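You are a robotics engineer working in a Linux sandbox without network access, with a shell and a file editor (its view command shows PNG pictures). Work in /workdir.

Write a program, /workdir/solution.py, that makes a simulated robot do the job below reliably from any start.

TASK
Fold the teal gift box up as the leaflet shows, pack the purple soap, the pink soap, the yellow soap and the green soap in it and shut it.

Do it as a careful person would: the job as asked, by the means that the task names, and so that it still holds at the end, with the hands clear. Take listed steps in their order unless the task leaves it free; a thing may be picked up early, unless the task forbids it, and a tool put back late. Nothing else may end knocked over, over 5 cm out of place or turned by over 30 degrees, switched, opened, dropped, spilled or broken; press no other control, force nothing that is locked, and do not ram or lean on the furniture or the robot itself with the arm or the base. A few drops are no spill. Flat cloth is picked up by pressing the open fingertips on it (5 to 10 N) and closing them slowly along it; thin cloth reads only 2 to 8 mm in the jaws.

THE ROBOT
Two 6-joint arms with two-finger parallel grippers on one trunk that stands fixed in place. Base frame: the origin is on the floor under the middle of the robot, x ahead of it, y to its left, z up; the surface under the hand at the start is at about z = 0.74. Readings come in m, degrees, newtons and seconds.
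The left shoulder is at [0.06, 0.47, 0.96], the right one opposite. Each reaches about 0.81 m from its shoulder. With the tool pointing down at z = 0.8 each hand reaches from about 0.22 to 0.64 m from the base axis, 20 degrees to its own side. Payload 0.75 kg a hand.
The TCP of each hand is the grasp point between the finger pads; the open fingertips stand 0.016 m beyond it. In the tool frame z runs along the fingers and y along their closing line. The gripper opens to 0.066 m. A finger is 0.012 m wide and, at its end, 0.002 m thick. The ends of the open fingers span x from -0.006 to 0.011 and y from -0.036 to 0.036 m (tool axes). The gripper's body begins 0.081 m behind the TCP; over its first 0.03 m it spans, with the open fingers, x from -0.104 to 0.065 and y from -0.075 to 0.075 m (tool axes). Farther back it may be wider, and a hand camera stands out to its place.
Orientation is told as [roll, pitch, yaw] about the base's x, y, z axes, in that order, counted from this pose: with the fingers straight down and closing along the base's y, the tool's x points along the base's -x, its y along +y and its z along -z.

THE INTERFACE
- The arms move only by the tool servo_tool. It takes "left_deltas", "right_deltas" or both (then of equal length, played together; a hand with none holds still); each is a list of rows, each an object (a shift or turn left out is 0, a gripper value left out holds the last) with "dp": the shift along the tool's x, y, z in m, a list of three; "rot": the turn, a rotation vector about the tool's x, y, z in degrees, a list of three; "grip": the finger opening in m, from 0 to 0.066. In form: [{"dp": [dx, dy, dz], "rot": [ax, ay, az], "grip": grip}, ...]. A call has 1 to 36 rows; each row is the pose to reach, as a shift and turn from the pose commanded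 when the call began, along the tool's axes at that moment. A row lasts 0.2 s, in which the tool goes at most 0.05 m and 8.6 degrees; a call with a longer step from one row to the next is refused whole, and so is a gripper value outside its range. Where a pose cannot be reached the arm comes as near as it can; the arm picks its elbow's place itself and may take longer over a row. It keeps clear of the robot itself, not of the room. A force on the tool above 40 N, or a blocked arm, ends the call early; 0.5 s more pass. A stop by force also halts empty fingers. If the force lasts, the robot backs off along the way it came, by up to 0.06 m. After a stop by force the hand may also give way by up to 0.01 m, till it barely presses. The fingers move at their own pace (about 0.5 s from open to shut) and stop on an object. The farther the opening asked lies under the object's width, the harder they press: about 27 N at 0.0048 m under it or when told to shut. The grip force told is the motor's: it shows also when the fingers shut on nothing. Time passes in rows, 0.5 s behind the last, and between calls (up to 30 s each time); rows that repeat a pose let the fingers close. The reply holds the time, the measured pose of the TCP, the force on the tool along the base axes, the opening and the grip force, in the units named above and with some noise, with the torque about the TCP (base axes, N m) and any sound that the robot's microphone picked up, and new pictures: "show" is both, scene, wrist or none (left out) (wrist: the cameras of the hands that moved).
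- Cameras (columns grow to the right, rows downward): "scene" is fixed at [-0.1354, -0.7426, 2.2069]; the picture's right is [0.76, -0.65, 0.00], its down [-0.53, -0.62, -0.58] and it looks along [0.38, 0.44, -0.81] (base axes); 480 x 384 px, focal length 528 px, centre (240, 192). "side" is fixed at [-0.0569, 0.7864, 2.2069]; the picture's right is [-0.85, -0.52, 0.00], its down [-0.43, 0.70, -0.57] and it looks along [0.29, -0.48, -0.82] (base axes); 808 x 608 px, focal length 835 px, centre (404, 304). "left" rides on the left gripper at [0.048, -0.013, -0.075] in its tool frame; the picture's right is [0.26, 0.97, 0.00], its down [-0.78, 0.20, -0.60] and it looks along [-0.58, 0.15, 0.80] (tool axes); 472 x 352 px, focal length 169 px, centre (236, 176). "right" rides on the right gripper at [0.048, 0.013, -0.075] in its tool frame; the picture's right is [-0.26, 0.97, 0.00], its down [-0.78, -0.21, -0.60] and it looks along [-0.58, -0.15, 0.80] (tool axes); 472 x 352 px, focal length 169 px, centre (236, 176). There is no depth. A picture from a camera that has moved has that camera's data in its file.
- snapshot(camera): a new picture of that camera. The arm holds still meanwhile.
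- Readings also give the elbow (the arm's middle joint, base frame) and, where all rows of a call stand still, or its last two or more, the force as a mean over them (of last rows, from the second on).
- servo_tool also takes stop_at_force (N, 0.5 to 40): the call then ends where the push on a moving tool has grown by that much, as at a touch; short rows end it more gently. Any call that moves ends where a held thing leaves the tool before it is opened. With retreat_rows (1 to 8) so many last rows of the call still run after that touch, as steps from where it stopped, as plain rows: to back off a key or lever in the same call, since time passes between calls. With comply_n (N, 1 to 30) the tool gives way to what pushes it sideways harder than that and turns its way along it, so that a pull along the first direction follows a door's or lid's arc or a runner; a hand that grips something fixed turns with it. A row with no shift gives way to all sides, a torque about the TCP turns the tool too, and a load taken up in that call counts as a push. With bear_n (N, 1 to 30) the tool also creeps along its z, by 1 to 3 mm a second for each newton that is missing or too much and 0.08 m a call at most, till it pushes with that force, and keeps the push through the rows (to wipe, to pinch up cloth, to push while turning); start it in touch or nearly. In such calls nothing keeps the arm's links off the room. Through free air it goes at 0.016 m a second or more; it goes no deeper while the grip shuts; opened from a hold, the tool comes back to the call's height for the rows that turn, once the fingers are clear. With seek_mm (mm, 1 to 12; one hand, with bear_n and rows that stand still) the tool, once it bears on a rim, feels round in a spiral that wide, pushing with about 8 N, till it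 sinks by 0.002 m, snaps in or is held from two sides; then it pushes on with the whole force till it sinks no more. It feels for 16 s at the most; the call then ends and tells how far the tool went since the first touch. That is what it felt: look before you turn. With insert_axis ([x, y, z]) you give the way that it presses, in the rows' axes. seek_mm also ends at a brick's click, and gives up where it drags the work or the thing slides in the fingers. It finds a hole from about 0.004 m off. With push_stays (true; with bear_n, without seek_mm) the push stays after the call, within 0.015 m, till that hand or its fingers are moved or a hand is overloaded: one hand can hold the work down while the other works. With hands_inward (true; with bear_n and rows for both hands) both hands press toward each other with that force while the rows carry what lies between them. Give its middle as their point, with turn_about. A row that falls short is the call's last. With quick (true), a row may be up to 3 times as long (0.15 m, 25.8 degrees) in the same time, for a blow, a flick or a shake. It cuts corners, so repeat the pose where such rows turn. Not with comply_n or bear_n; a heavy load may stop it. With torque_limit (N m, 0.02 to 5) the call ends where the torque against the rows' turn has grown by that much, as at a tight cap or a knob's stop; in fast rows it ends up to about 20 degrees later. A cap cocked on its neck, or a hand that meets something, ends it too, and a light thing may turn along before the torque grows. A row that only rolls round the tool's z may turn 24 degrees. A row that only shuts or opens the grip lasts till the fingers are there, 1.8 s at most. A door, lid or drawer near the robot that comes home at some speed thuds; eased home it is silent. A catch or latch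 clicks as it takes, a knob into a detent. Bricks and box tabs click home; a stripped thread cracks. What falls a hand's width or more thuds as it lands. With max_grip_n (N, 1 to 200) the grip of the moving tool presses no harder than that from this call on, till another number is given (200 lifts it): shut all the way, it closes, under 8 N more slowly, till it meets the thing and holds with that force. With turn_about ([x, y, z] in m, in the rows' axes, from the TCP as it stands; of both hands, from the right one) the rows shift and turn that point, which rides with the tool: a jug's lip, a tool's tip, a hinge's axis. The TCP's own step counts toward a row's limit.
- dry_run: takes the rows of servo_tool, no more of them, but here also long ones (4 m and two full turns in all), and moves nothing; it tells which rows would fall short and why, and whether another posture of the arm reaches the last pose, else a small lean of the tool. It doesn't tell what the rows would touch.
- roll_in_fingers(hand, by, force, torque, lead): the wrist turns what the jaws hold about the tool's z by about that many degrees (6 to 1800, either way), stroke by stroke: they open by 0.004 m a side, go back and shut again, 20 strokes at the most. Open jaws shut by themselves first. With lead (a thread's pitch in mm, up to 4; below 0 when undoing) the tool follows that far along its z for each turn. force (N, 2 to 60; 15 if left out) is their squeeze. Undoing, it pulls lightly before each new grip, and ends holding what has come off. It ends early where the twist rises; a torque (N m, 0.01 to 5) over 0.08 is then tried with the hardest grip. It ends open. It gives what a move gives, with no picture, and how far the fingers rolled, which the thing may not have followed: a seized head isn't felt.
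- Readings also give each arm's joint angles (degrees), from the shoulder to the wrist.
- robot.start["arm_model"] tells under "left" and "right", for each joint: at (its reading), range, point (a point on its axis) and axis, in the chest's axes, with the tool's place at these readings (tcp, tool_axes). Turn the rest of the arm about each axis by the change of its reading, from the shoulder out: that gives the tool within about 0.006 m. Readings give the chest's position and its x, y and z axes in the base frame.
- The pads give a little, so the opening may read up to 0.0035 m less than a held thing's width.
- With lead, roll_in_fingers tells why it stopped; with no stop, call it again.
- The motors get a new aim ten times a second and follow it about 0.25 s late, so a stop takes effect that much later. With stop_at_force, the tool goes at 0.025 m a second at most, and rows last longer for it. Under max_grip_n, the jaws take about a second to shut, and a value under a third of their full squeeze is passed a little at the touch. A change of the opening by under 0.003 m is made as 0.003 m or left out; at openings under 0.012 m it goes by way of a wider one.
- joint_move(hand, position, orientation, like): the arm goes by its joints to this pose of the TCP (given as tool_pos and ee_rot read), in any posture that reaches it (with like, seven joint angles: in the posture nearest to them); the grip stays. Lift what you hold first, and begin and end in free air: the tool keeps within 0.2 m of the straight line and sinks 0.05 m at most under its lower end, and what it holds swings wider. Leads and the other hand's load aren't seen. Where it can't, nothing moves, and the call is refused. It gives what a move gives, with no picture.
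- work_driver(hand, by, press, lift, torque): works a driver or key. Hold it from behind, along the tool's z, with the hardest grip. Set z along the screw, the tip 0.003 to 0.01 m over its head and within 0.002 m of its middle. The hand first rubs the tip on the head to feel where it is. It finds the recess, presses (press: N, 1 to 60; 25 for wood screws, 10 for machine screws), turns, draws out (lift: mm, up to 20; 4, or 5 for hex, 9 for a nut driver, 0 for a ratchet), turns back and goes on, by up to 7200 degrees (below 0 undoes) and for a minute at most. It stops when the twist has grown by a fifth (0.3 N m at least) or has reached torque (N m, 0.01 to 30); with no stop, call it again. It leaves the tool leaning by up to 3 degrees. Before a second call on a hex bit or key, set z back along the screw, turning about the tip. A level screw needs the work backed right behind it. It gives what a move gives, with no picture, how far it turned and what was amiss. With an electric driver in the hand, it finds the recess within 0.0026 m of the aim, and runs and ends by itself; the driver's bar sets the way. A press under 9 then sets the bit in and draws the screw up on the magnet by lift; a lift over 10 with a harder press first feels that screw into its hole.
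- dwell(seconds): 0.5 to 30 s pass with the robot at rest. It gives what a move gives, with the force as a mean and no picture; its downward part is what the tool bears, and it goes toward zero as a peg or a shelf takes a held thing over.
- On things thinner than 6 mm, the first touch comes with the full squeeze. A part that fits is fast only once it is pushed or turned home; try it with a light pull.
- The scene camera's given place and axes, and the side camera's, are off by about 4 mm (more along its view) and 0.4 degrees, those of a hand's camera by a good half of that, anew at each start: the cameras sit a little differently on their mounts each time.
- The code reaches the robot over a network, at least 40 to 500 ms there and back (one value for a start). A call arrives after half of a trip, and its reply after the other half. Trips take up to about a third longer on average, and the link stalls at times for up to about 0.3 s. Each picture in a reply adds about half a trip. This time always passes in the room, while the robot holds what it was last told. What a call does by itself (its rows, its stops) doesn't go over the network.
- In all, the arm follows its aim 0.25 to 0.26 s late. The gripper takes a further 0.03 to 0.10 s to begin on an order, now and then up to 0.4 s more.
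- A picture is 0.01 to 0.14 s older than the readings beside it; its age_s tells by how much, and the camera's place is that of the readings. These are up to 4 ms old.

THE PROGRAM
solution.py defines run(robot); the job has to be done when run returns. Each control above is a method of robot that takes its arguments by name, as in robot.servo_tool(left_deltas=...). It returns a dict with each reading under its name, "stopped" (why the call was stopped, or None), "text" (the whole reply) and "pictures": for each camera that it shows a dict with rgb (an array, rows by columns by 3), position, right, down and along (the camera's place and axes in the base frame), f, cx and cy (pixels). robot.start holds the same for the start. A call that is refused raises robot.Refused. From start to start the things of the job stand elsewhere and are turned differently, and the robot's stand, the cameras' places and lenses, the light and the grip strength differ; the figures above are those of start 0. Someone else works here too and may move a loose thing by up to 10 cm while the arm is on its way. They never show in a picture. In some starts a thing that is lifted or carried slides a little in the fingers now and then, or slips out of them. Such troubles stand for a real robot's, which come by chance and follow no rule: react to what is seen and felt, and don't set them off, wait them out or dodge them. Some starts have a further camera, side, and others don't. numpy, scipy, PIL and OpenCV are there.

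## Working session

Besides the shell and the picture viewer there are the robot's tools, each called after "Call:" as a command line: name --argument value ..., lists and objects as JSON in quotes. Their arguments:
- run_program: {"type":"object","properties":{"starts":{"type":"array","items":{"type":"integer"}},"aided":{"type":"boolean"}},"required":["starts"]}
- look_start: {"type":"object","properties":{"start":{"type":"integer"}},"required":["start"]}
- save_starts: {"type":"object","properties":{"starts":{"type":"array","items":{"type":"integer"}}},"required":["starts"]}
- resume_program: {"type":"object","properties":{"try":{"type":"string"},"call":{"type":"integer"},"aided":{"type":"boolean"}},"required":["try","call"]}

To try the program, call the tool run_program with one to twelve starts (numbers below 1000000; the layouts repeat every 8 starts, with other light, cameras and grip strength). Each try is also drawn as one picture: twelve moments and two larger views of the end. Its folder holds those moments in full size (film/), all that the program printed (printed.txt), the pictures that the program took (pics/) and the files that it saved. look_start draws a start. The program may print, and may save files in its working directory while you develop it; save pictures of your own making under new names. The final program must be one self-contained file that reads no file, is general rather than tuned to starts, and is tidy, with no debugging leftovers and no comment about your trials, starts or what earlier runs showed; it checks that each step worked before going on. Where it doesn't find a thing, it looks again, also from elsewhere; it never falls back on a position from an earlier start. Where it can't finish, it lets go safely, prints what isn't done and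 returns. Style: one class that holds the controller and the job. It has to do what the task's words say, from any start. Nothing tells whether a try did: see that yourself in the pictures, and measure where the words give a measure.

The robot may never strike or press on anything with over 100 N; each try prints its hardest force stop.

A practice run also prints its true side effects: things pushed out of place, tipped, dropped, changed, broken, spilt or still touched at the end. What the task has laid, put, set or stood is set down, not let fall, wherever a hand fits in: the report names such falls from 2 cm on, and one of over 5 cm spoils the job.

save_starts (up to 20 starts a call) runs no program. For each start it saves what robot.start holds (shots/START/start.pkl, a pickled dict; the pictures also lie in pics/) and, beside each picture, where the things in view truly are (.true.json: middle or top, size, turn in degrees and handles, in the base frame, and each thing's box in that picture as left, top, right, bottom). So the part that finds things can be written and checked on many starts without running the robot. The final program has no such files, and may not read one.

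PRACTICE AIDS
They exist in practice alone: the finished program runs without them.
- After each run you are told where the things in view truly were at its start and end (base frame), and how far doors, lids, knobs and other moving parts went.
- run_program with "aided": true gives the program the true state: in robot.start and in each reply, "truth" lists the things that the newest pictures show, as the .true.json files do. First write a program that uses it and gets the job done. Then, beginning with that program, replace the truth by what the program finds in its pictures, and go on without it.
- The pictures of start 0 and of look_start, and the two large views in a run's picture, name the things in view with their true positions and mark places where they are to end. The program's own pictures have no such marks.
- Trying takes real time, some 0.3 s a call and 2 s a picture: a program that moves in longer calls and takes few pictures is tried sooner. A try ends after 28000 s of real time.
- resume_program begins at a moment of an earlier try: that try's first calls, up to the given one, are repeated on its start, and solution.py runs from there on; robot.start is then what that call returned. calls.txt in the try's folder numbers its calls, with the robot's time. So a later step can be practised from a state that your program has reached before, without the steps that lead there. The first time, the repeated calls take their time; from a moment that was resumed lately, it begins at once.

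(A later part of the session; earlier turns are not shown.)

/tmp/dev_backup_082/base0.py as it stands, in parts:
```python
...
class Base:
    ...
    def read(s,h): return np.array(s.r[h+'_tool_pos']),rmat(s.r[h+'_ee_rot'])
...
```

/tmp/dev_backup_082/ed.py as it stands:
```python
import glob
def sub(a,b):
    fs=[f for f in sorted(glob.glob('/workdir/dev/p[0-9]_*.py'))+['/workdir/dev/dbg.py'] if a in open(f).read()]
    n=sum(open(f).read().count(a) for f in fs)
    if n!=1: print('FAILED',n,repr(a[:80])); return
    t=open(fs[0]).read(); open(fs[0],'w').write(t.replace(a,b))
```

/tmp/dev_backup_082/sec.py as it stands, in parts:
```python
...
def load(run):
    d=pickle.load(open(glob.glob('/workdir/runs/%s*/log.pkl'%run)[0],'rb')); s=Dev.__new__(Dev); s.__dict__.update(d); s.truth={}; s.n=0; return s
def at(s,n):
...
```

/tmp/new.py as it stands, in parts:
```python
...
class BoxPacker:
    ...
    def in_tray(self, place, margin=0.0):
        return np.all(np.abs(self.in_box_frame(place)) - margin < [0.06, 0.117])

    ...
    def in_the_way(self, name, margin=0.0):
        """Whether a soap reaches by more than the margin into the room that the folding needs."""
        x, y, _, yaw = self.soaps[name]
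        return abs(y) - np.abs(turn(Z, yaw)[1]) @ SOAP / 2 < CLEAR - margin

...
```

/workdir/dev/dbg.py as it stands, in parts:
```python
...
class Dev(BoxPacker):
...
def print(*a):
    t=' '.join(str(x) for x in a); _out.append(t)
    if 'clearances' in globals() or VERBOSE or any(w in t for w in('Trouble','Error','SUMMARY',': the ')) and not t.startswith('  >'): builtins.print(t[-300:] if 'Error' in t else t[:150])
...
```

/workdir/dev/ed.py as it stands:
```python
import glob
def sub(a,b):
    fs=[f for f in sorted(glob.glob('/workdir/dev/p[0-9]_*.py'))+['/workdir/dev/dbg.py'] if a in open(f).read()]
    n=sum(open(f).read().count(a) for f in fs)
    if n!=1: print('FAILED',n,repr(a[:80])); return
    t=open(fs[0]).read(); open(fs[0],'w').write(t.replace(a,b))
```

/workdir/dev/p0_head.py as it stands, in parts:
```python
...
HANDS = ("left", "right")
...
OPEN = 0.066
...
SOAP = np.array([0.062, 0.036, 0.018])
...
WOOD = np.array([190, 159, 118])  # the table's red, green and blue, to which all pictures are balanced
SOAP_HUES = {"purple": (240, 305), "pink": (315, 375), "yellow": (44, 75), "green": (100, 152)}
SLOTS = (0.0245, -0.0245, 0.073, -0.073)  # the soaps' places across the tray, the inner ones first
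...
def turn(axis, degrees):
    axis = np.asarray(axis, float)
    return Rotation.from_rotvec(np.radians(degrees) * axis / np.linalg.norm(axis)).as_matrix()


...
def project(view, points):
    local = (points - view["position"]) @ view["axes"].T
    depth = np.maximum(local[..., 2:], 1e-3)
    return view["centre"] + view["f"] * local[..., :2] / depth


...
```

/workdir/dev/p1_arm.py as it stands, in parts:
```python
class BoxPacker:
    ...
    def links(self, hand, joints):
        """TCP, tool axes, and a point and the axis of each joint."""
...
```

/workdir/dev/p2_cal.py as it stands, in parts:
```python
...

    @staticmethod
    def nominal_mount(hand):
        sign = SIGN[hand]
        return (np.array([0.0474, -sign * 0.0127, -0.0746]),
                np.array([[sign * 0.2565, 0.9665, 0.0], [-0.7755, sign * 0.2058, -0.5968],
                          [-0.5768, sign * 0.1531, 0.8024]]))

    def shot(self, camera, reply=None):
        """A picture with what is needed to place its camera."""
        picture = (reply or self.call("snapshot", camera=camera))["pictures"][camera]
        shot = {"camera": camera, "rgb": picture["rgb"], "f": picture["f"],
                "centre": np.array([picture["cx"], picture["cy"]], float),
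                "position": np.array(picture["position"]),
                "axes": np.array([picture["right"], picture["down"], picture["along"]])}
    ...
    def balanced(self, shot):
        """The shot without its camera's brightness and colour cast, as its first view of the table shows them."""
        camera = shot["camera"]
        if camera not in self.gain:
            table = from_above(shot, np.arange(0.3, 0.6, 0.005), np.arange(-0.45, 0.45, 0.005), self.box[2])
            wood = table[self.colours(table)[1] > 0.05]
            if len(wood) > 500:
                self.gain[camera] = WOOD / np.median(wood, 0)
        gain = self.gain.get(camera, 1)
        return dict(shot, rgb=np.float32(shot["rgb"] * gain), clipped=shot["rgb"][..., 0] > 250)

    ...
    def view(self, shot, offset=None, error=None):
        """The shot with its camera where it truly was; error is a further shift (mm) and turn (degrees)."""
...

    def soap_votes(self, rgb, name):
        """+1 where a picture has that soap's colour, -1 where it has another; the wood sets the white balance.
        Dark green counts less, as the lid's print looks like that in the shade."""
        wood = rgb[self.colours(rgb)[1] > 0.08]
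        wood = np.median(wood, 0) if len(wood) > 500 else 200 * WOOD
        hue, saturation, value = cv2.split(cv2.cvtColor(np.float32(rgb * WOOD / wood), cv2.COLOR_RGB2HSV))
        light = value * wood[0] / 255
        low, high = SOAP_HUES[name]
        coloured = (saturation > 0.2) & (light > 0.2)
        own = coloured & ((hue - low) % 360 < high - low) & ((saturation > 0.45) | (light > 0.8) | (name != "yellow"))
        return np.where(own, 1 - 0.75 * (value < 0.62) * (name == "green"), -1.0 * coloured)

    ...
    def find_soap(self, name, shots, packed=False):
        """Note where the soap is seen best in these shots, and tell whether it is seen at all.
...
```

```bash
cd /workdir; cat dev/dbg.py; echo ------; cat dev/soapchk.py; echo -----; cat dev/pairs.py; echo -----; cat dev/survchk.py; echo ----; cat dev/mk.sh dev/full.py; cat dev/dry.py
```

```text
import pickle, base64, traceback, time
np.set_printoptions(precision=4,suppress=True,linewidth=220)
SHORT={'left side':'left side','right side':'right side','front wall':'front','wall top':'top','inner wall':'inner','back wall':'back','lid':'lid','lid flap':'tuck','left lid wing':'left wing','right lid wing':'right wing'}
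def ab(n): return ''.join(w[0] for w in n.split()) if ' ' in n else n
class Dev(BoxPacker):
    def boot(s,state=None):
        s.log=[]; s.looks=[]; s.shots=[]; s.n=0; s.truth={}
        if state:
            d=pickle.loads(base64.b64decode(state)); s.__dict__.update(d)
            s.reading=dict(s.reading,**{k:v for k,v in s.robot.start.items()})
            s.robot.start['pictures']=dict.fromkeys(d.get('cams',('scene',)))
            if 'fixed' not in d: s.fixed=tuple(c for c in s.robot.start['pictures'] if c not in HANDS)
            if 'calibrated' not in d: s.calibrated=dict(s.offset)
            if not hasattr(s,'adrift'): s.adrift=set()
            if not hasattr(s,'looks'): s.looks=[]
            if 'goal' not in d:
                s.goal={}; [s.rebase(h) for h in HANDS]
        s.note(s.robot.start)
    def note(s,r):
        for t in r.get('truth') or []:
            n=t['name'].replace('teal gift box ',''); s.truth[SHORT.get(n,n)]=dict(t,n=s.n)
    def call(s,control,**a):
        r=super().call(control,**a); s.n+=1; s.note(r)
        s.log.append(dict(n=s.n,r={k:v for k,v in r.items() if k!='pictures'},offset=dict(s.offset),aim=dict(s.aim),heading=dict(s.heading),box=s.box.copy(),folds=dict(s.folds)))
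        for l in r['text'].split('\n'):
            if any(w in l for w in('reach','sound','clear','click','short','hear','stopped')): print('  >',s.n,l[:160])
        return r
    def report(s,*a):
        if s.dry: return
        if len(a)==1 and s.truth: s.tr(a[0])
        else: print(s.n,*a)
    def play(s,tracks,**k):
        st={h:(s.aim[h]+s.offset[h],s.grip[h]) for h in HANDS}; worst={}
        for i in range(0,len(next(iter(tracks.values()))),1):
            for h,t in tracks.items(): st[h]=(t[i][0]+s.offset[h],t[i][1])
            if s.dry:
                for n,v in clearances(s,st,tracks if k.get('free') and i>2 else ()).items(): worst[n]=min(worst.get(n,1),v)
        bad={n:round(v*1000) for n,v in worst.items() if v<(.022 if 'j6' in n else .015 if 'table' in n else .012)}
        bad,s.lastbad={n:v for n,v in bad.items() if v<s.lastbad.get(n,99)-1},bad
        if bad: print('  !! call',s.n+1,traceback.extract_stack()[-3].name,traceback.extract_stack()[-4].name,bad)
        return super().play(tracks,**k)
    carrier=None; dry=False; shown={}; lastbad={}
    def soap(s,n):
        t=s.truth[n+' soap']; return np.r_[np.array(t['centre'][:2])+s.tdelta[:2],s.box[2],(t['yaw']+180)%180-90]
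    def ck(s,name):
        if s.dry: return
        s.cams=list(s.robot.start['pictures']); d={k:v for k,v in s.__dict__.items() if k not in('robot','log','looks','shots')}; d['reading']={k:v for k,v in s.reading.items() if k!='pictures'}
        pickle.dump(d,open(f'ck_{name}.pkl','wb')); print('== ck',name,'call',s.n,'t',s.reading['t'])
    def tr(s,tag=''):
        if s.dry: return
        b=s.truth.get('teal gift box'); 
        f=' '.join('%s=%.0f'%(''.join(w[0] for w in n.split()) if ' ' in n else n,t['now']) for n,t in sorted(s.truth.items()) if 'now' in t and t['n']==s.n and abs(t['now']-s.shown.get(n,0))>1.5)
        s.shown={**s.shown,**{n:t['now'] for n,t in s.truth.items() if 'now' in t and t['n']==s.n and abs(t['now']-s.shown.get(n,0))>1.5}}
        print(s.n,tag,'|',f,'|',(b['centre'],b['yaw']+90,b['tilt']) if b and b['n']==s.n else '','| err L',s.err('left'),'R',s.err('right'),'Ft %.1f %.1f'%(s.ft('left'),s.ft('right')))
    def shot(s,c,reply=None):
        r=super().shot(c,reply); s.shots.append(dict(r,n=s.n,truth=dict(s.truth),box=s.box.copy(),folds=dict(s.folds),offset=dict(s.offset))); return r
    def look(s,*g,**k):
        if s.dry:
            if g: s.folds.update(g[0])
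            return [None]
        b=s.box.copy(); r=super().look(*g,**k)
        e=''
        if s.truth:
            if not hasattr(s,'tdelta'): s.tdelta=s.box-s.tbox(); print('tdelta',s.tdelta)
            e=(s.box-s.tbox()-s.tdelta)*[1000,1000,1000,1]; e[3]=(e[3]+180)%360-180; e='err %s'%e[[0,1,3]].round(1)
        fr=[f.name for f in traceback.extract_stack()]; tag=fr[-2][:3]+':'+fr[-3]
        print(s.n,tag,'a%.2f'%s.report_fit,'mv',((s.box-b)*[1000,1000,1000,1])[[0,1,3]].round().astype(int),e,' '.join('%s=%.0f~%.0f(%s)'%(ab(n),s.folds[n],s.report_sd[n],s.truth.get(n,{}).get('now')) for n in (g[0] if g else ())))
        return r
    def report_second(s,shots,guesses,short):
        if short or not SECOND: return
        keep=s.box.copy(),dict(s.folds),dict(s.offset)
        s.attempt(s.look_closer,shots,guesses)
        s.box,s.folds,s.offset=keep; [s.rebase(h) for h in HANDS]
    def find_soap(s,n,shots,*a):
        if s.dry: return True
        r=super().find_soap(n,shots,*a); t=s.truth.get(n+' soap'); e=''
        if t and r and hasattr(s,'tdelta'):
            e=(s.soaps[n]-s.soap(n))*[1000,1000,0,1]; e[3]=(e[3]+90)%180-90; e='err %s'%e[[0,1,3]].round().astype(int)
        if a or len(shots)==1 or not r or s.report_soap<.45 or n not in s.told: print(s.n,n,'%.2f'%s.report_soap,s.soaps.get(n),e)
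        s.told=s.told|{n}
        return r
    told=set()
    def survey(s):
        if s.dry: return
        super().survey()
        if s.truth: s.tdelta=s.box-s.tbox(); print('tdelta',s.tdelta,'true edge',s.edge-s.tdelta[0])
    def check_grip(s,*a):
        if not s.dry: super().check_grip(*a)
    def ft(s,h):
        q=s.read_joints(h); c=s.solve_joints(h,*s.command[h],q)[0]; at,tool,P,A=s.links(h,q)
        m=np.cross(A[0],at+tool@TIP-P[0]); return (c-q)[0]*STIFFNESS[0]/np.linalg.norm(m)*np.sign(m[0])
    def tbox(s):
        A=[[0,0,0]];B=[s.truth['teal gift box']['centre']]
        T=panel_poses({n:t['now'] for n,t in s.truth.items() if 'now' in t})
        mid={'front ear':.1327,'back ear':.1327}
        for n,t in s.truth.items():
            if n in PANELS and t['n']==s.truth['teal gift box']['n'] and n in('left side','right side','front','back'):
                A.append([*PANELS[n][1],0]);B.append(t['pivot'])
        A=np.array(A)[:,:2];B=np.array(B)[:,:2];a=A-A.mean(0);b=B-B.mean(0)
        yaw=np.degrees(np.arctan2((a[:,0]*b[:,1]-a[:,1]*b[:,0]).sum(),(a*b).sum())) if len(A)>2 else s.truth['teal gift box']['yaw']+90
        return np.r_[B.mean(0)-turn(Z,yaw)[:2,:2]@A.mean(0),.74,yaw]
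    def sync(s):
        if s.dry: return
        if not hasattr(s,'tdelta'): s.tdelta=s.box-s.tbox()
        s.box=s.tbox()+s.tdelta
    def err(s,h):
        return np.round(1000*(s.true_pose(h)[0]-s.goal[h][0])).astype(int)
def job(s,first=0,last=8):
    for i,(n,f) in list(enumerate(s.stages()))[first:last+1]:
        f(); s.ck(str(i+1)); s.done=i+1
import builtins,io
_out=[]
def print(*a):
    t=' '.join(str(x) for x in a); _out.append(t)
    if 'clearances' in globals() or VERBOSE or any(w in t for w in('Trouble','Error','SUMMARY',': the ')) and not t.startswith('  >'): builtins.print(t[-300:] if 'Error' in t else t[:150])
VERBOSE=False
SECOND=False
def run(robot):
    if STATE:
        s=Dev.__new__(Dev); s.robot=robot
    else: s=Dev(robot)
    s.boot(STATE); s.dry='clearances' in globals()
    if s.dry: robot.s=s
    try: main(s)
    except Trouble as t: print('Trouble',t)
    except Exception: print(traceback.format_exc()[-1500:])
    if not s.dry:
        print('SUMMARY done',getattr(s,'done',0),'calls',s.n,' '.join('%s=%.0f'%(ab(n),t['now']) for n,t in sorted(s.truth.items()) if 'now' in t)); open('out.txt','w').write('\n'.join(_out)+'\n')
    if not s.dry: pickle.dump(dict(shots=s.shots,calibrated=s.calibrated,tdelta=getattr(s,'tdelta',None),log=s.log,offset=s.offset,mount=s.mount,chain=s.chain,lag_data=s.lag_data),open('log.pkl','wb'))
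------
import sys; a=sys.argv; sys.argv=['x']; __name__='lg'; exec(open('/workdir/dev/sec.py').read())
P=pickle.load(open('/tmp/pairs.pkl','rb')); s=Dev.__new__(Dev); s.view=lambda v:v; s.soaps={}; E=[]
for p in P:
    s.box,s.folds=p['box'],p['folds']
    if (s.folds['back']>20 and abs(s.box[3])<20)!=(a[1]=='pack'): continue
    for n,tp in p['T'].items():
        tin=s.in_tray(tp); f=BoxPacker.find_soap(s,n,p['views'],CARD*(a[1]=='pack')); tag='%s %d %s %.2f'%(p['run'],p['n'],n,s.report_soap)
        if tin and a[1]=='pack':
            if not f: builtins.print(tag,'MISSED'); continue
            e=(s.soaps[n]-tp)*[1000,1000,0,1]; e[3]=(e[3]+90)%180-90; E.append([*e[[0,1,3]],s.report_soap*100])
            if np.any(np.abs(e)>[8,7,1,15]): builtins.print(tag,e.round(),s.in_box_frame(tp).round(3))
        elif f and not tin and (s.in_tray(s.soaps[n]) or s.in_the_way(n,.02)): builtins.print(tag,'FALSE',s.soaps[n].round(3),tp.round(3))
if E: E=np.array(E); builtins.print(len(E),'rms',np.sqrt((E**2).mean(0)).round(1),'max',np.abs(E).max(0).round(),'min share',E[:,3].min())
-----
# collects the over_box picture pairs of logged runs into /tmp/pairs.pkl
import sys; a=sys.argv; sys.argv=['x']; __name__='lg'; exec(open('/workdir/dev/sec.py').read())
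P=[]
for run in a[1:]:
    s=load(run); S=s.shots; logs={l['n']:l for l in s.log}; td=s.tdelta
    for A,B in zip(S,S[1:]):
        if not(A['camera']=='left' and B['camera']=='right' and B['n']==A['n']+1 and B['n']+1 in logs): continue
        nx=logs[B['n']+1]; s.box=nx['box'].copy(); s.folds=dict(nx['folds']); s.offset=dict(nx['offset']); s.grip={h:OPEN for h in HANDS}
        if B['n']<25 or any(np.linalg.norm(s.links(x['camera'],x['joints'])[0]-s.over_box(x['camera'])[0])>.035 for x in (A,B)): continue
        T={n:np.r_[np.array(t['centre'][:2])+td[:2],s.box[2],(t['yaw']+180)%180-90] for n in SOAP_HUES for t in [B['truth'].get(n+' soap')] if t}
        P.append(dict(run=run,n=B['n'],views=[{k:v for k,v in s.view(x).items() if k in('rgb','f','centre','position','axes','camera')} for x in (A,B)],box=s.box,folds=s.folds,T=T))
pickle.dump(P,open('/tmp/pairs.pkl','wb')); print(len(P))
-----
# offline survey on logged pictures: survchk.py FILE GAINSPEC
import pickle,sys,glob,os
from multiprocessing import Pool
os.environ['OMP_NUM_THREADS']='1'
exec(open(sys.argv[1]).read()); cv2.setNumThreads(1)
np.set_printoptions(precision=1,suppress=True,linewidth=220,sign=' ')
G={'id':(1,1,1),'bright':None,'dark':None,'warm':(1.08,1,.92),'cool':(.92,1,1.08),'green':(.95,1.05,.95)}
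def data(r):
    c='/tmp/surv_%s.pkl'%r
    if not os.path.exists(c):
        d=pickle.load(open('/workdir/runs/%s/log.pkl'%r,'rb')); pickle.dump(dict(chain=d['chain'],shots=[x for x in d['shots'] if x['n']<=14],cal=d['calibrated'],mount=d['mount']),open(c,'wb'))
    return pickle.load(open(c,'rb'))
def one(r):
    d=data(r); s=BoxPacker.__new__(BoxPacker); s.chain=d['chain']; s.mount={h:np.zeros(6) for h in HANDS}; s.offset={h:np.zeros(6) for h in HANDS}; s.calibrated=dict(s.offset); s.gain={}
    s.box=np.array([0,0,.74,0.]); s.folds=dict.fromkeys(PANELS,0.); S=[]; g={}
    for x in d['shots']:
        c=x['camera']
        if c not in g:
            w=np.median(x['rgb'][BoxPacker.colours(x['rgb'])[1]>.08],0)[1]; k=sys.argv[2]; g[c]=np.array(G[k] or [{'bright':225,'dark':105}[k]/w]*3)
        x=dict(x,rgb=np.uint8(np.clip(x['rgb']*g[c],0,255))); S.append(s.balanced(x) if hasattr(s,'balanced') else x)
    fx=[x for x in S if x['camera'] not in HANDS]; hs=[x for x in S if x['camera'] in HANDS]; beside,shots=hs[:2],hs[2:14]
    s.box=s.find_blank(fx)
    if s.box is None: return r,None
    for h in HANDS:
        own=[x for x in shots if x['camera']==h]; s.calibrate_mount(h,own); s.rough_offsets(h,own)
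    s.fit_box(shots,(),SURVEY_SPREAD,(10,6,3,2))
    try: e=s.find_edge(beside)
    except Trouble: e=0
    return r,dict(off=np.r_[s.offset['left'],s.offset['right']],box=s.box,mount=np.r_[s.mount['left'],s.mount['right']],edge=e,agree=min(s.agreement([v]) for v in s.votes(shots)),q=getattr(s,'report_mount',0),gain=s.gain)
if __name__=='__main__':
    runs=[f.split('/')[-2] for p in('080','082','086','090','097') for f in sorted(glob.glob('/workdir/runs/%s_*/log.pkl'%p))]; runs.sort(key=lambda r:int(r.split('start')[1])%8)
    with Pool(2) as p: R=p.map(one,runs,1)
    pickle.dump(R,open('/tmp/sv_%s_%s.pkl'%(os.path.basename(sys.argv[1])[:-3],sys.argv[2]),'wb')); D=[]
    for r,o in R:
        if o is None: print(r,'NO BLANK'); continue
        same=[b for a,b in R if b and int(a.split('start')[1])%8==int(r.split('start')[1])%8]; v=lambda b:np.r_[b['off'],(b['box'][:3])*1000,b['edge']*1000]
        dv=v(o)-np.median([v(b) for b in same],0); D.append(dv)
        if len(sys.argv)>3 or np.abs(dv[:12]).max()>.4 or o['agree']<.9: print(r,'a%.2f'%o['agree'],dv,o['mount'][[2,8]],o['q'])
    print('rms',np.sqrt(np.mean(np.square(D),0)).round(2).tolist())
----
#!/bin/bash
# usage: mk.sh experiment.py [checkpoint.pkl]
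cd /workdir
cat dev/p[0-9]_*.py dev/dbg.py $1 > solution.py
if [ -n "$2" ]; then echo "STATE='$(base64 -w0 $2)'" >> solution.py; python3 -c "import pickle;print('resume at call',pickle.load(open('$2','rb'))['n'])"; else echo "STATE=None" >> solution.py; fi
python3 -m py_compile solution.py
def main(s):
    job(s)
    for _ in range(2):
        s.wait(30); s.shot('left'); s.shot('right'); s.report('later')
# runs solution.py against a perfect kinematic robot, with the collision model
import sys; src=open('/workdir/solution.py').read(); exec(src); exec(open('/workdir/dev/geo.py').read())
class R:
    Refused=KeyError
    dry=True; start={}; t=0
    def reply(r):
        s=r.s; d=dict(s.reading,stopped=None,text='',truth=[],pictures={c:dict(rgb=np.zeros((4,4,3)),f=1,cx=0,cy=0,position=X,right=X,down=Y,along=Z) for c in('left','right','side','scene')})
        for h in HANDS:
            p,Rm=s.links(h,s.aim[h])[:2]; d[h+'_tool_pos']=p; d[h+'_ee_rot']=Rotation.from_matrix(Rm@DOWN.T).as_euler('xyz',degrees=True)
            d[h+'_joint angles']=np.insert(s.aim[h],2,0); d[h+'_gripper_width']=s.grip[h]
        return d
    def servo_tool(r,**k):
        for n,rows in k.items():
            if n.endswith('deltas'):
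                r.t+=.2*len(rows)/sum(x.endswith('deltas') for x in k)
                P=np.array([[0,0,0]]+[w['dp'] for w in rows]); Q=Rotation.from_rotvec([[0,0,0]]+[w['rot'] for w in rows],degrees=True)
                a=np.linalg.norm(np.diff(P,axis=0),axis=1).max(); b=np.degrees((Q[:-1].inv()*Q[1:]).magnitude()).max()
                if a>.05 or b>8.6: print('  !! row too long',r.s.n+1,a,b)
        r.t+=1; return r.reply()
    def dwell(r,seconds): r.t+=seconds; return r.reply()
    def dry_run(r,**k): return dict(text='')
    def snapshot(r,camera): return r.reply()
Dev.learn_lag=lambda s,h:None
r=R(); run(r); print('dry: calls',r.s.n,'time',round(r.t))
```

```bash
cd /workdir; cat dev/sec.py | head -40; ls runs | tr '\n' ' '; du -sh runs; df -h /tmp /workdir | tail -2; free -g
```

```text
# side section (box x-z plane) of card and hands at logged calls: sec.py run n1,n2,.. [y0 y1]
import sys,glob,pickle
src=''.join(open(f).read() for f in sorted(glob.glob('/workdir/dev/p[0-9]_*.py')))+open('/workdir/dev/dbg.py').read(); exec(src); exec(open('/workdir/dev/geo.py').read())
from PIL import Image,ImageDraw
def load(run):
    d=pickle.load(open(glob.glob('/workdir/runs/%s*/log.pkl'%run)[0],'rb')); s=Dev.__new__(Dev); s.__dict__.update(d); s.truth={}; s.n=0; return s
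def at(s,n):
    s.truth={}
    for l in s.log:
        if l['n']>n: break
        s.n=l['n']; s.note(l['r']); last=l
        if 'left_tool_pos' in l['r']: s.reading=l['r']
    s.offset=last.get('offset',s.offset)
    s.folds={**last['folds'],**{k:t['now'] for k,t in s.truth.items() if 'now' in t and k in PANELS}}
    for k,t in s.truth.items():
        if 'now' in t and k not in PANELS: pass
    s.box=s.tbox()+(s.tdelta if s.tdelta is not None else 0)
if __name__=='__main__':
    s=load(sys.argv[1]); ns=[int(a) for a in sys.argv[2].split(',')]; ax=int(sys.argv[3]) if len(sys.argv)>3 else 0
    c0=float(sys.argv[4]) if len(sys.argv)>4 else 0; K=int(sys.argv[5]) if len(sys.argv)>5 else 2400
    W=Image.new('RGB',(500*min(3,len(ns)),420*((len(ns)+2)//3)),'white'); D=ImageDraw.Draw(W)
    for i,n in enumerate(ns):
        at(s,n); A,o=s.box_frame(); ox,oy=500*(i%3)+250,420*(i//3)+400
        def px(P): return [(ox+(p[ax]-c0)*K,oy-p[2]*K) for p in P]
        for h,col in zip(HANDS,('red','blue')):
            F,B,_=hand_pts(s,h,s.read_joints(h)+s.offset[h],s.reading[h+'_gripper_width'])
            for x,y in px((np.vstack([F,B])-o)@A):
                if abs(x-ox)<248 and oy-400<y: D.point((x,y),col)
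        for k,(R,t) in panel_poses(s.folds).items():
            P=np.c_[np.array(PANELS[k][3]),np.full(len(PANELS[k][3]),CARD/2)]@R.T+t; q=[(min(max(x,ox-249),ox+249),max(y,oy-400)) for x,y in px(P)]; D.line(q+q[:1],'teal',1)
        D.text((ox-240,oy-395),str(n),'black')
    W.save('/tmp/v.png')
002_start2 003_start5 004_start5 005_start5 006_start5 007_start5 008_start5 009_start5 010_start5 011_start5 012_start5 013_start5 014_start5 015_start5 016_start5 017_start5 018_start5 019_start5 020_start5 021_start5 022_start5 023_start5 024_start5 025_start5 026_start5 027_start5 028_start5 029_start5 030_start5 031_start5 032_start5 033_start5 034_start5 035_start5 036_start5 037_start5 038_start5 039_start5 040_start5 041_start5 042_start5 043_start5 044_start5 045_start5 046_start5 047_start5 048_start5 049_start5 050_start5 051_start5 052_start5 053_start5 054_start5 055_start4 056_start4 057_start4 058_start4 059_start4 060_start4 061_start4 062_start4 063_start0 063_start1 063_start2 063_start3 064_start0 065_start0 065_start1 065_start2 065_start5 065_start6 065_start7 066_start0 067_start1 067_start2 067_start5 067_start6 067_start7 067_start8 068_start1 069_start1 070_start2 071_start6 072_start2 073_start7 074_start7 075_start7 076_start8 077_start8 078_start8 079_start8 080_start10 080_start11 080_start12 080_start13 080_start14 080_start15 080_start16 080_start9 081_start13 082_start17 082_start18 082_start19 082_start20 082_start21 082_start22 082_start23 082_start24 083_start21 084_start22 085_start25 085_start26 085_start27 085_start28 085_start29 085_start30 085_start31 085_start32 086_start32 087_start32 088_start32 089_start33 089_start34 089_start35 089_start36 089_start37 089_start38 090_start34 090_start37 091_start37 092_start34 093_start34 094_start34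 095_start34 096_start39 096_start40 096_start41 096_start42 096_start43 096_start44 096_start45 096_start46 097_start39 097_start42 097_start44 5.9G	runs
/dev/vda        252G  8.4G   73G  11% /
/dev/vda        252G  8.4G   73G  11% /
               total        used        free      shared  buff/cache   available
Mem:               3           0           3           0           0           3
Swap:              0           0           0
```

```bash
cd /workdir; cat > dev/soapdata.py <<'E'
# collects the soap-relevant pictures of logged runs (raw rgb + that camera's gain) into /tmp/sd_RUN.pkl
import sys; a=sys.argv; sys.argv=['x']; __name__='lg'; exec(open('/workdir/dev/sec.py').read())
for run in a[1:]:
    s=load(run); S=s.shots; logs={l['n']:l for l in s.log}; td=s.tdelta; s.gain={}; s.box=np.array([0,0,.74,0.]); P=[]
    for x in S:
        if x['camera'] not in s.gain: s.balanced(x)
    s.grip={h:OPEN for h in HANDS}; i=0
    def kind(x):
        c=x['camera']
        if c not in HANDS: return 'fixed'
        p,R=s.links(c,x['joints']+s.offset[c])[:2]
        for k,f in(('box',s.over_box),('side',s.over_side)):
            if np.linalg.norm(p-f(c)[0])<.025: return k
        return 'other'
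    first={}
    while i<len(S):
        A=S[i]; B=S[i+1] if i+1<len(S) else None
        pair=B is not None and B['n']==A['n']+1 and ((A['camera'],B['camera']) in(HANDS,('scene','side')))
        G=[A,B] if pair else [A]; i+=len(G); L=G[-1]
        nx=logs.get(L['n']+1,logs[L['n']]); s.box=nx['box'].copy(); s.folds=dict(nx['folds']); s.offset=dict(nx['offset'])
        k=kind(A)
        if k=='fixed':
            if A['n']>3: continue
            nx=logs[20]; s.box=nx['box'].copy()
        elif L['n']<14: continue
        if k=='other':
            if pair or S[i-2]['n']==A['n']: continue
            k='close'
        T={n:np.r_[np.array(t['centre'][:2])+td[:2],s.box[2],(t['yaw']+180)%180-90,t['centre'][2],t['n']] for n in SOAP_HUES for t in [L['truth'].get(n+' soap')] if t}
        P.append(dict(run=run,n=L['n'],kind=k,views=[{k:v for k,v in s.view(x).items() if k in('rgb','f','centre','position','axes','camera')} for x in G],box=s.box,folds=s.folds,T=T,gain=s.gain))
    pickle.dump(P,open('/tmp/sd_%s.pkl'%run,'wb')); builtins.print(run,{k:sum(p['kind']==k for p in P) for k in('fixed','side','box','close')},{c:(WOOD/g).round().astype(int).tolist() for c,g in s.gain.items()})
E
python3 dev/soapdata.py $(cd runs; ls -d 080_* 082_* 086_* 090_* 097_*)
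```

```text
080_start10 {'fixed': 1, 'side': 4, 'box': 34, 'close': 6} {'scene': [201, 170, 130], 'side': [176, 148, 110], 'left': [232, 198, 151], 'right': [195, 168, 128]}
080_start11 {'fixed': 1, 'side': 5, 'box': 32, 'close': 8} {'scene': [169, 140, 102], 'side': [202, 162, 116], 'left': [166, 142, 108], 'right': [190, 149, 107]}
080_start12 {'fixed': 1, 'side': 3, 'box': 31, 'close': 5} {'scene': [200, 176, 140], 'side': [173, 148, 111], 'left': [176, 164, 131], 'right': [201, 174, 134]}
080_start13 {'fixed': 1, 'side': 5, 'box': 34, 'close': 7} {'scene': [174, 147, 111], 'side': [166, 143, 111], 'left': [186, 158, 122], 'right': [160, 137, 106]}
080_start14 {'fixed': 1, 'side': 3, 'box': 31, 'close': 5} {'scene': [182, 153, 117], 'side': [185, 154, 116], 'left': [207, 176, 135], 'right': [198, 170, 130]}
080_start15 {'fixed': 1, 'side': 4, 'box': 31, 'close': 7} {'scene': [205, 175, 126], 'side': [192, 166, 120], 'left': [215, 185, 138], 'right': [200, 164, 116]}
080_start16 {'fixed': 1, 'side': 4, 'box': 34, 'close': 6} {'scene': [170, 136, 96], 'side': [204, 158, 110], 'left': [183, 148, 104], 'right': [173, 147, 108]}
080_start9 {'fixed': 1, 'side': 5, 'box': 32, 'close': 8} {'scene': [193, 159, 114], 'side': [170, 148, 116], 'left': [195, 162, 121], 'right': [203, 180, 139]}
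082_start17 {'fixed': 1, 'side': 5, 'box': 33, 'close': 10} {'scene': [227, 190, 143], 'side': [187, 152, 113], 'left': [175, 149, 115], 'right': [220, 182, 134]}
082_start18 {'fixed': 1, 'side': 4, 'box': 31, 'close': 6} {'scene': [208, 170, 124], 'side': [212, 173, 127], 'left': [204, 170, 122], 'right': [228, 192, 145]}
082_start19 {'fixed': 1, 'side': 3, 'box': 31, 'close': 5} {'scene': [176, 146, 107], 'side': [193, 167, 129], 'left': [196, 169, 130], 'right': [189, 159, 119]}
082_start20 {'fixed': 1, 'side': 3, 'box': 31, 'close': 5} {'scene': [187, 157, 113], 'side': [213, 178, 133], 'left': [224, 196, 149], 'right': [211, 181, 137]}
082_start21 {'fixed': 1, 'side': 4, 'box': 33, 'close': 6} {'scene': [174, 157, 122], 'side': [202, 175, 131], 'left': [223, 191, 139], 'right': [196, 172, 131]}
082_start22 {'fixed': 1, 'side': 3, 'box': 33, 'close': 5} {'scene': [186, 148, 105], 'side': [183, 157, 123], 'left': [200, 164, 124], 'right': [210, 175, 133]}
082_start23 {'fixed': 1, 'side': 4, 'box': 31, 'close': 6} {'scene': [176, 148, 105], 'side': [174, 151, 114], 'left': [191, 162, 123], 'right': [223, 183, 132]}
082_start24 {'fixed': 1, 'side': 4, 'box': 31, 'close': 6} {'scene': [188, 154, 115], 'side': [172, 141, 103], 'left': [189, 163, 121], 'right': [211, 176, 130]}
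086_start32 {'fixed': 1, 'side': 4, 'box': 33, 'close': 6} {'scene': [180, 155, 116], 'side': [224, 188, 138], 'left': [213, 186, 143], 'right': [223, 190, 141]}
090_start34 {'fixed': 1, 'side': 4, 'box': 32, 'close': 6} {'scene': [181, 152, 113], 'side': [182, 152, 112], 'left': [183, 154, 116], 'right': [185, 154, 116]}
090_start37 {'fixed': 1, 'side': 5, 'box': 29, 'close': 8} {'scene': [160, 127, 92], 'side': [204, 170, 134], 'left': [183, 153, 115], 'right': [192, 151, 110]}
097_start39 {'fixed': 1, 'side': 14, 'box': 49, 'close': 11} {'scene': [201, 162, 116], 'side': [189, 153, 107], 'left': [252, 217, 163], 'right': [172, 141, 102]}
097_start42 {'fixed': 1, 'side': 13, 'box': 33, 'close': 3} {'scene': [166, 138, 103], 'side': [172, 143, 109], 'left': [180, 151, 115], 'right': [255, 242, 188]}
097_start44 {'fixed': 1, 'side': 7, 'box': 38, 'close': 6} {'scene': [234, 191, 131], 'side': [198, 168, 123], 'left': [196, 169, 122], 'right': [214, 174, 120]}
```

```bash
cd /workdir; cat > /tmp/st.py <<'E'
import sys; sys.argv=['x']; __name__='lg'; exec(open('/workdir/dev/sec.py').read())
from PIL import Image
corners = SOAP * [[x, y, z] for x in (-0.5, 0.5) for y in (-0.5, 0.5) for z in (0, 1)]
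rng=np.random.default_rng(0); own={n:[] for n in SOAP_HUES}; other=[]; R=[]
for f in sorted(glob.glob('/tmp/sd_*.pkl')):
    P=pickle.load(open(f,'rb')); r=len(R); R.append(f)
    for p in P:
        if p['kind']=='fixed' or (p['kind']=='box' and rng.random()>.4): continue
        for v in p['views']:
            rgb=np.float32(v['rgb']*p['gain'][v['camera']]); allm=np.zeros(rgb.shape[:2],np.uint8)
            for n,t in p['T'].items():
                loc=(t[:3]-v['position'])@v['axes'].T
                if loc[2]<.03: continue
                m=np.zeros(rgb.shape[:2],np.uint8); o=np.clip(project(v,corners@turn(Z,t[3]).T+t[:3])-.5,-2000,2000); cv2.fillConvexPoly(m,cv2.convexHull(np.round(o*16).astype(np.int32)),1,shift=4)
                allm|=cv2.dilate(m,np.ones((15,15),np.uint8)); m=cv2.erode(m,np.ones((5,5),np.uint8))>0
                if m.sum()>40 and p['kind']!='box' and abs(t[1])>.2:
                    i=rng.choice(m.sum(),40); own[n].append(np.c_[rgb[m][i],v['rgb'][m][i],np.full(40,r)])
            m=allm==0; i=rng.choice(m.sum(),3000); other.append(np.c_[rgb[m][i],v['rgb'][m][i],np.full(3000,r)])
pickle.dump(({n:np.vstack(x) for n,x in own.items()},np.vstack(other),R),open('/tmp/st.pkl','wb'))
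E
python3 /tmp/st.py; cat > /tmp/st2.py <<'E'
import pickle,numpy as np,cv2
import matplotlib
E
python3 /tmp/st2.py; cat > /tmp/st2.py <<'E'
import pickle,numpy as np,cv2
own,other,R=pickle.load(open('/tmp/st.pkl','rb'))
def hsv(a): return cv2.cvtColor(np.float32(a[None,:,:3]/190),cv2.COLOR_RGB2HSV)[0]
W=np.zeros((840,1080,3),np.uint8)
def put(a,col,alpha):
    h=hsv(a)
    for k,(oy,sc) in enumerate(((410,400),(830,250))):
        H=np.zeros(W.shape[:2]); np.add.at(H,(np.clip(oy-(h[:,1+k]*sc).astype(int),0,839),(((h[:,0]+60)%360)*3).astype(int).clip(0,1079)),1)
        m=np.clip(np.log1p(H)*alpha,0,1)[...,None]; W[:]=W*(1-m)+m*np.array(col)
o=other[(hsv(other)[:,1]>.15)&(hsv(other)[:,2]>.2)]
put(o,(200,200,200),.3)
for n,c in zip(own,((255,60,160),(160,120,255),(0,255,255),(0,255,0))): put(own[n],c,.8)
for h in range(0,360,30): x=((h+60)%360)*3; cv2.line(W,(x,0),(x,840),(90,60,60)); cv2.putText(W,str(h),(x+2,425),0,.4,(255,255,255))
for s in (.2,.4,.6,.8): cv2.line(W,(0,int(410-s*400)),(1080,int(410-s*400)),(90,60,60)); cv2.putText(W,str(s),(2,int(410-s*400)),0,.4,(255,255,255))
for s in (.25,.5,.75,1,1.25): cv2.line(W,(0,int(830-s*250)),(1080,int(830-s*250)),(90,60,60)); cv2.putText(W,str(s),(2,int(830-s*250)),0,.4,(255,255,255))
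cv2.imwrite('/tmp/v.png',W)
E
python3 /tmp/st2.py
```

```text
Traceback (most recent call last):
  File "/tmp/st2.py", line 2, in <module>
    import matplotlib
ModuleNotFoundError: No module named 'matplotlib'
```

View /tmp/v.png

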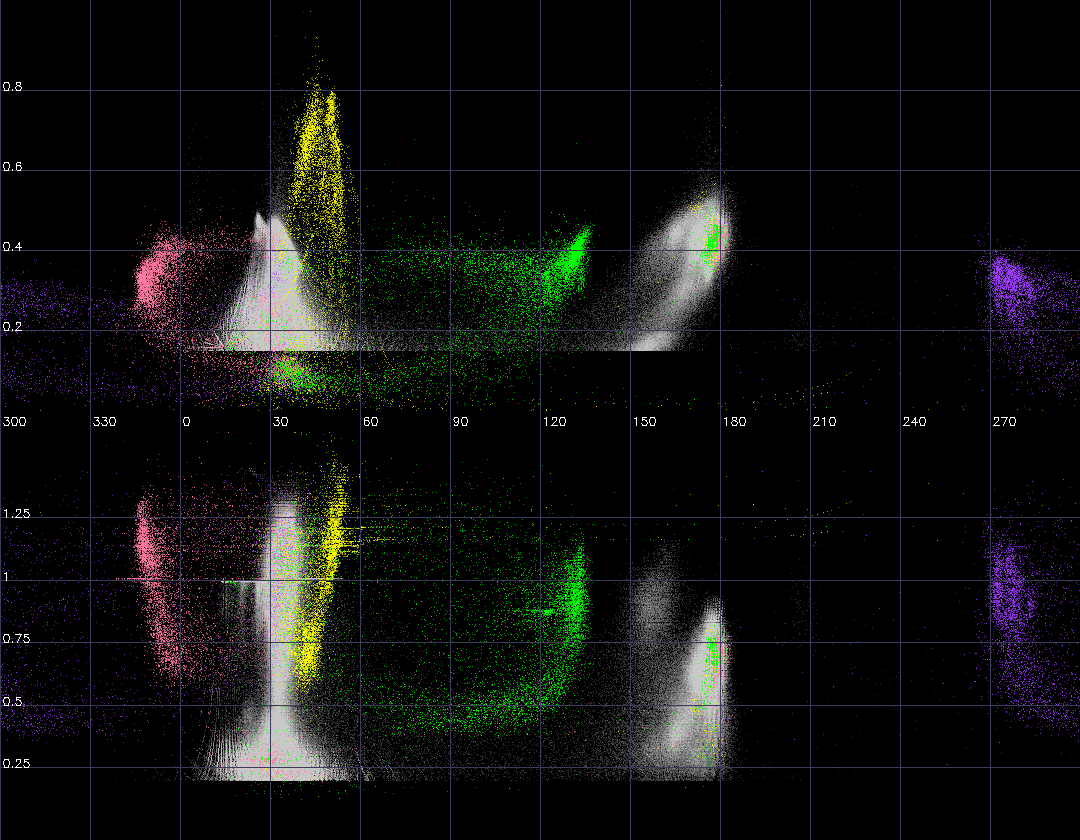

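```bash
cd /workdir/dev; python3 - <<'E'
from ed import sub
old=open('p2_cal.py').read(); i=old.index('    def soap_votes('); j=old.index('    @staticmethod\n    def fit_soap')
sub(old[i:j],'''    @staticmethod
    def soap_votes(rgb, name):
        """+1 where a picture has that soap's colour, -1 where it has another. Yellow has to be richer than
        the wood, and dark green counts less, as the lid's print looks like that in the shade."""
        hue, saturation, value = cv2.split(cv2.cvtColor(np.float32(rgb / WOOD[0]), cv2.COLOR_RGB2HSV))
        low, high = SOAP_HUES[name]
        coloured = (saturation > 0.2) & (value > 0.3)
        own = coloured & ((hue - low) % 360 < high - low)
        if name == "yellow":
            own &= (saturation > np.interp(hue, [38, 48], [0.55, 0.35])) & (value > 0.5)
        return np.where(own, 1 - 0.75 * (value < 0.62) * (name == "green"), -1.0 * coloured)

''')
sub('"yellow": (44, 75)','"yellow": (38, 75)')
sub('''        gain = self.gain.get(camera, 1)
        return dict(shot, rgb=np.float32(shot["rgb"] * gain), clipped=shot["rgb"][..., 0] > 250)''','''        return dict(shot, rgb=np.float32(shot["rgb"] * self.gain.get(camera, 1)))''')
E
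cat > soapchk.py <<'E'
# soapchk.py id|bright|dark [kinds] : find_soap on the pictures gathered by soapdata.py
import sys,os; os.environ['OMP_NUM_THREADS']='1'; a=sys.argv; sys.argv=['x']; __name__='lg'; exec(open('/workdir/dev/sec.py').read())
from multiprocessing import Pool
cv2.setNumThreads(1); __name__='__main__'
KINDS=a[2].split(',') if len(a)>2 else ['fixed','side','close','box','pack']; NAMES=a[3].split(',') if len(a)>3 else list(SOAP_HUES)
def prep(v,gain):
    g=gain[v['camera']]; rgb=v['rgb']
    if a[1]!='id':
        wood=WOOD/g; k={'bright':235,'dark':105}[a[1]]/wood[1]; rgb=np.uint8(np.clip(rgb*k,0,255)); g=WOOD/np.minimum(wood*k,255)
    return dict(v,rgb=np.float32(rgb*g))
def one(f):
    P=pickle.load(open(f,'rb')); s=Dev.__new__(Dev); s.view=lambda v:v; s.soaps={}; out=[]; nb=0
    for p in P:
        s.box,s.folds=p['box'],p['folds']; k=p['kind']
        if k=='box' and s.folds['back']>20: 
            if abs(s.box[3])>20 or s.folds['lid']>45: continue
            k='pack'
        if k not in KINDS: continue
        if k=='box':
            nb+=1
            if nb%3: continue
        V=[prep(v,p['gain']) for v in p['views']]; T=p['T']
        names=list(T)
        if k=='close':
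            c=V[0]['position']; names=[min(T,key=lambda n:np.linalg.norm(T[n][:2]-c[:2]-[.03,0]))]
        for n in names:
            if n not in NAMES: continue
            t=T[n]; tp=t[:4]; tin=s.in_tray(tp) and s.folds['back']>20
            if k=='side' and tin or t[4]>.757: continue
            s.soaps={}; ok=BoxPacker.find_soap(s,n,V,k=='pack'); pl=s.soaps.get(n)
            e=None
            if ok: e=(pl-tp)*[1000,1000,0,1]; e[3]=(e[3]+90)%180-90; e=e[[0,1,3]]
            way=ok and s.in_the_way(n,.02); fin=ok and s.in_tray(pl); s.soaps[n]=tp
            out.append(dict(run=p['run'],n=p['n'],k=k,name=n,ok=ok,share=s.report_soap,e=e,way=way,tway=s.in_the_way(n,.012),fin=fin,tin=tin,tp=tp,pl=pl))
    return out
with Pool(2) as pool: R=sum(pool.map(one,sorted(glob.glob('/tmp/sd_*.pkl')),1),[])
pickle.dump(R,open('/tmp/soapchk_%s.pkl'%a[1],'wb')); pr=builtins.print
def tag(r): return '%s %s %d %s %.2f %s true %s'%(r['k'],r['run'],r['n'],r['name'],r['share'],r['e'].round() if r['ok'] else 'MISSED',r['tp'][[0,1,3]].round(2))
for k in KINDS:
    Q=[r for r in R if r['k']==k]; bad=[]
    if k=='box': bad=[r for r in Q if r['way'] and not r['tway']]; pr(k,len(Q),'false',len(bad),'truly in the way',sum(r['tway'] for r in Q),'caught',sum(bool(r['tway'] and r['way']) for r in Q))
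    else:
        if k=='pack': bad=[r for r in Q if r['fin'] and not r['tin']]; Q=[r for r in Q if r['tin']]
        lim={'fixed':[20,20,30],'side':[12,12,15],'close':[5,5,6],'pack':[8,7,15]}[k]
        bad+=[r for r in Q if not r['ok'] or np.any(np.abs(r['e'])>lim)]
        for n in NAMES:
            G=[r for r in Q if r['name']==n and r['ok']]; E=np.array([r['e'] for r in G]); pr(k,n,len(G),'med',np.median(E,0).round(1),'p90',np.percentile(np.abs(E),90,0).round(1),'share p5',np.percentile([r['share'] for r in G],5).round(2))
        pr(k,'bad',len(bad))
    for r in bad[:12]: pr('   ',tag(r))
E
time python3 soapchk.py id
```

```text
fixed purple 22 med [3.8 0.6 2.2] p90 [11.2  8.7 10. ] share p5 0.38
fixed pink 22 med [ 3.2  0.  -1. ] p90 [ 8.9 10.6  5.2] share p5 0.57
fixed yellow 21 med [7.1 1.2 1. ] p90 [13.4 12.1  5.8] share p5 0.63
fixed green 21 med [5.8 1.3 0.6] p90 [11.8  7.6  9. ] share p5 0.38
fixed bad 3
    fixed 080_start12 3 yellow 0.16 MISSED true [  0.51  -0.17 -22.  ]
    fixed 080_start12 3 green 0.19 MISSED true [ 0.6  -0.27 36.  ]
    fixed 082_start19 3 yellow 0.64 [22. 15. -4.] true [  0.29  -0.24 -14.  ]
side purple 99 med [ 0.6 -5.5  0.4] p90 [ 6.3 11.2  4.1] share p5 0.34
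side pink 104 med [ 1.9 -3.7 -0.4] p90 [6.6 7.1 5.8] share p5 0.56
side yellow 106 med [-0.4  0.6 -0.5] p90 [ 5.1 15.5  5. ] share p5 0.45
side green 108 med [0.2 2.8 1.5] p90 [5.7 7.6 8. ] share p5 0.4
side bad 25
    side 080_start15 14 purple 0.42 [  5. -14.   0.] true [ 0.44  0.2  15.  ]
    side 080_start15 25 yellow 0.45 [  0. -19.  29.] true [ 0.37 -0.28 -5.  ]
    side 080_start15 355 yellow 0.45 [ -7. -31.  -2.] true [ 0.37 -0.28 -5.  ]
    side 080_start9 38 yellow 0.52 [  3. -16. -14.] true [ 0.32 -0.31 -1.  ]
    side 080_start9 49 yellow 0.52 [  6. -17.  -4.] true [ 0.32 -0.31 -1.  ]
    side 080_start9 373 yellow 0.56 [  1. -26.  -2.] true [ 0.32 -0.31 -1.  ]
    side 082_start22 14 purple 0.33 [ 0.  4. 54.] true [ 0.37  0.23 18.  ]
    side 082_start22 25 purple 0.32 [ 4. 12. -0.] true [0.37 0.25 0.  ]
    side 082_start23 14 purple 0.47 [  4. -12.   1.] true [ 0.44  0.2  15.  ]
    side 082_start23 401 yellow 0.48 [ -8. -30.  -1.] true [ 0.37 -0.28 -5.  ]
    side 086_start32 14 pink 0.44 [ 0.  2. 16.] true [ 0.6   0.19 30.  ]
    side 086_start32 14 yellow 0.53 [ -5. -17.   3.] true [ 0.39 -0.28 22.  ]
close purple 27 med [3.8 0.3 0. ] p90 [6.4 1.8 2. ] share p5 0.6
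close pink 33 med [ 2.3 -2.   0. ] p90 [5.  4.9 1.8] share p5 0.66
close yellow 38 med [ 1.2 -0.7  0. ] p90 [5.2 2.7 1.6] share p5 0.63
close green 42 med [2.2 0.  0.2] p90 [5.4 4.2 2. ] share p5 0.57
close bad 28
    close 080_start11 40 green 0.58 [ 5.  1. -1.] true [ 0.41 -0.23 32.  ]
    close 080_start12 340 purple 0.62 [ 9. -1. -1.] true [0.43 0.32 7.  ]
    close 080_start12 370 pink 0.66 [ 7. -4. -1.] true [  0.55   0.31 -13.  ]
    close 080_start13 368 purple 0.62 [ 5. -2. -2.] true [ 0.39  0.3  -8.  ]
    close 080_start13 398 pink 0.66 [ 3. -5. -1.] true [ 0.58  0.27 24.  ]
    close 080_start13 415 pink 0.66 [ 3. -5.  0.] true [ 0.56  0.26 24.  ]
    close 080_start14 16 purple 0.63 [5. 1. 0.] true [ 0.37  0.23 18.  ]
    close 080_start14 340 purple 0.63 [ 7.  1. -0.] true [0.36 0.25 2.  ]
    close 080_start14 370 pink 0.67 [ 5. -4. -2.] true [ 0.55  0.27 24.  ]
    close 080_start9 27 yellow 0.49 [ 8. -2. -2.] true [  0.33  -0.3  -12.  ]
    close 080_start9 29 yellow 0.68 [ 7. -1.  0.] true [  0.33  -0.3  -12.  ]
    close 080_start9 40 green 0.60 [5. 6. 1.] true [ 0.54 -0.21 41.  ]
box 560 false 0 truly in the way 0 caught 0
pack purple 135 med [ 0.4 -2.  -0.5] p90 [ 2.5 14.1  4.4] share p5 0.24
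pack pink 83 med [ 0.7 -1.7 -1. ] p90 [1.8 5.4 4. ] share p5 0.36
pack yellow 80 med [0.8 1.3 0.1] p90 [12.1 25.9  6. ] share p5 0.32
pack green 29 med [ 0.2 -0.1  0. ] p90 [1.3 2.3 2.5] share p5 0.3
pack bad 55
    pack 080_start10 423 purple 0.24 [  2. -10.   9.] true [0.36 0.08 0.  ]
    pack 080_start10 423 yellow 0.39 [ 8. 24. -3.] true [ 0.35 -0.07  0.  ]
    pack 080_start11 413 purple 0.27 [  0. -14.   4.] true [ 0.35  0.07 -1.  ]
    pack 080_start11 413 yellow 0.40 [12. 26. -3.] true [ 0.35 -0.07  0.  ]
    pack 080_start12 390 purple 0.32 [-0. -9. -4.] true [0.36 0.07 0.  ]
    pack 080_start12 390 yellow 0.40 [ 7. 27. -2.] true [ 0.35 -0.07 -1.  ]
    pack 080_start13 388 purple 0.41 [ 2. -9.  2.] true [0.36 0.07 1.  ]
    pack 080_start13 388 yellow 0.43 [14. 31. -4.] true [ 0.36 -0.08  1.  ]
    pack 080_start14 360 purple 0.28 [  3. -11.   0.] true [0.35 0.08 0.  ]
    pack 080_start14 390 purple 0.26 [  1. -13.  -6.] true [0.35 0.07 0.  ]
    pack 080_start14 390 yellow 0.46 [12. 27.  6.] true [ 0.35 -0.07  0.  ]
    pack 080_start15 393 purple 0.23 [  2. -15.   2.] true [0.35 0.07 0.  ]
real	1m9.060s
user	2m8.810s
sys	0m0.393s
```

```bash
cd /workdir/dev; python3 - <<'E'
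t=open('soapchk.py').read()
t=t.replace("def one(f):",'''if os.environ.get('OLD'):
    G={}; exec(open('final_096.py').read(),G); old=G['BoxPacker'].__new__(G['BoxPacker']); Dev.soap_votes=lambda s,rgb,n:old.soap_votes(rgb,n); prep=lambda v,g:v
def one(f):''')
open('soapchk.py','w').write(t)
E
OLD=1 python3 soapchk.py id side,close,box,pack | grep -v '^    '
```

```text
side purple 99 med [ 0.1 -5.2 -0.5] p90 [ 6.4 10.1  4.1] share p5 0.36
side pink 104 med [ 1.8 -3.6  0. ] p90 [6.2 7.  6. ] share p5 0.55
side yellow 106 med [-0.3  2.9  0. ] p90 [11.6 67.4 29.2] share p5 0.36
side green 108 med [0.2 2.8 1.8] p90 [5.9 7.6 8.1] share p5 0.4
side bad 25
close purple 27 med [ 3.5  0.2 -0.2] p90 [6.4 2.  1.6] share p5 0.61
close pink 33 med [ 2.8 -1.8  0. ] p90 [5.  4.9 2. ] share p5 0.65
close yellow 38 med [ 1.9 -1.   0. ] p90 [6.2 3.2 1.3] share p5 0.6
close green 42 med [2.1 0.2 0. ] p90 [5.2 3.3 1.9] share p5 0.59
close bad 25
box 560 false 9 truly in the way 0 caught 0
pack purple 135 med [ 0.5 -2.  -0.2] p90 [ 2.4 12.9  4. ] share p5 0.28
pack pink 83 med [ 0.5 -1.5 -1. ] p90 [1.8 5.3 4.4] share p5 0.37
pack yellow 80 med [1.2 1.5 0. ] p90 [ 8.5 24.8  5.1] share p5 0.37
pack green 29 med [ 0.3 -0.2  0.5] p90 [1.3 2.2 2. ] share p5 0.3
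pack bad 57
```

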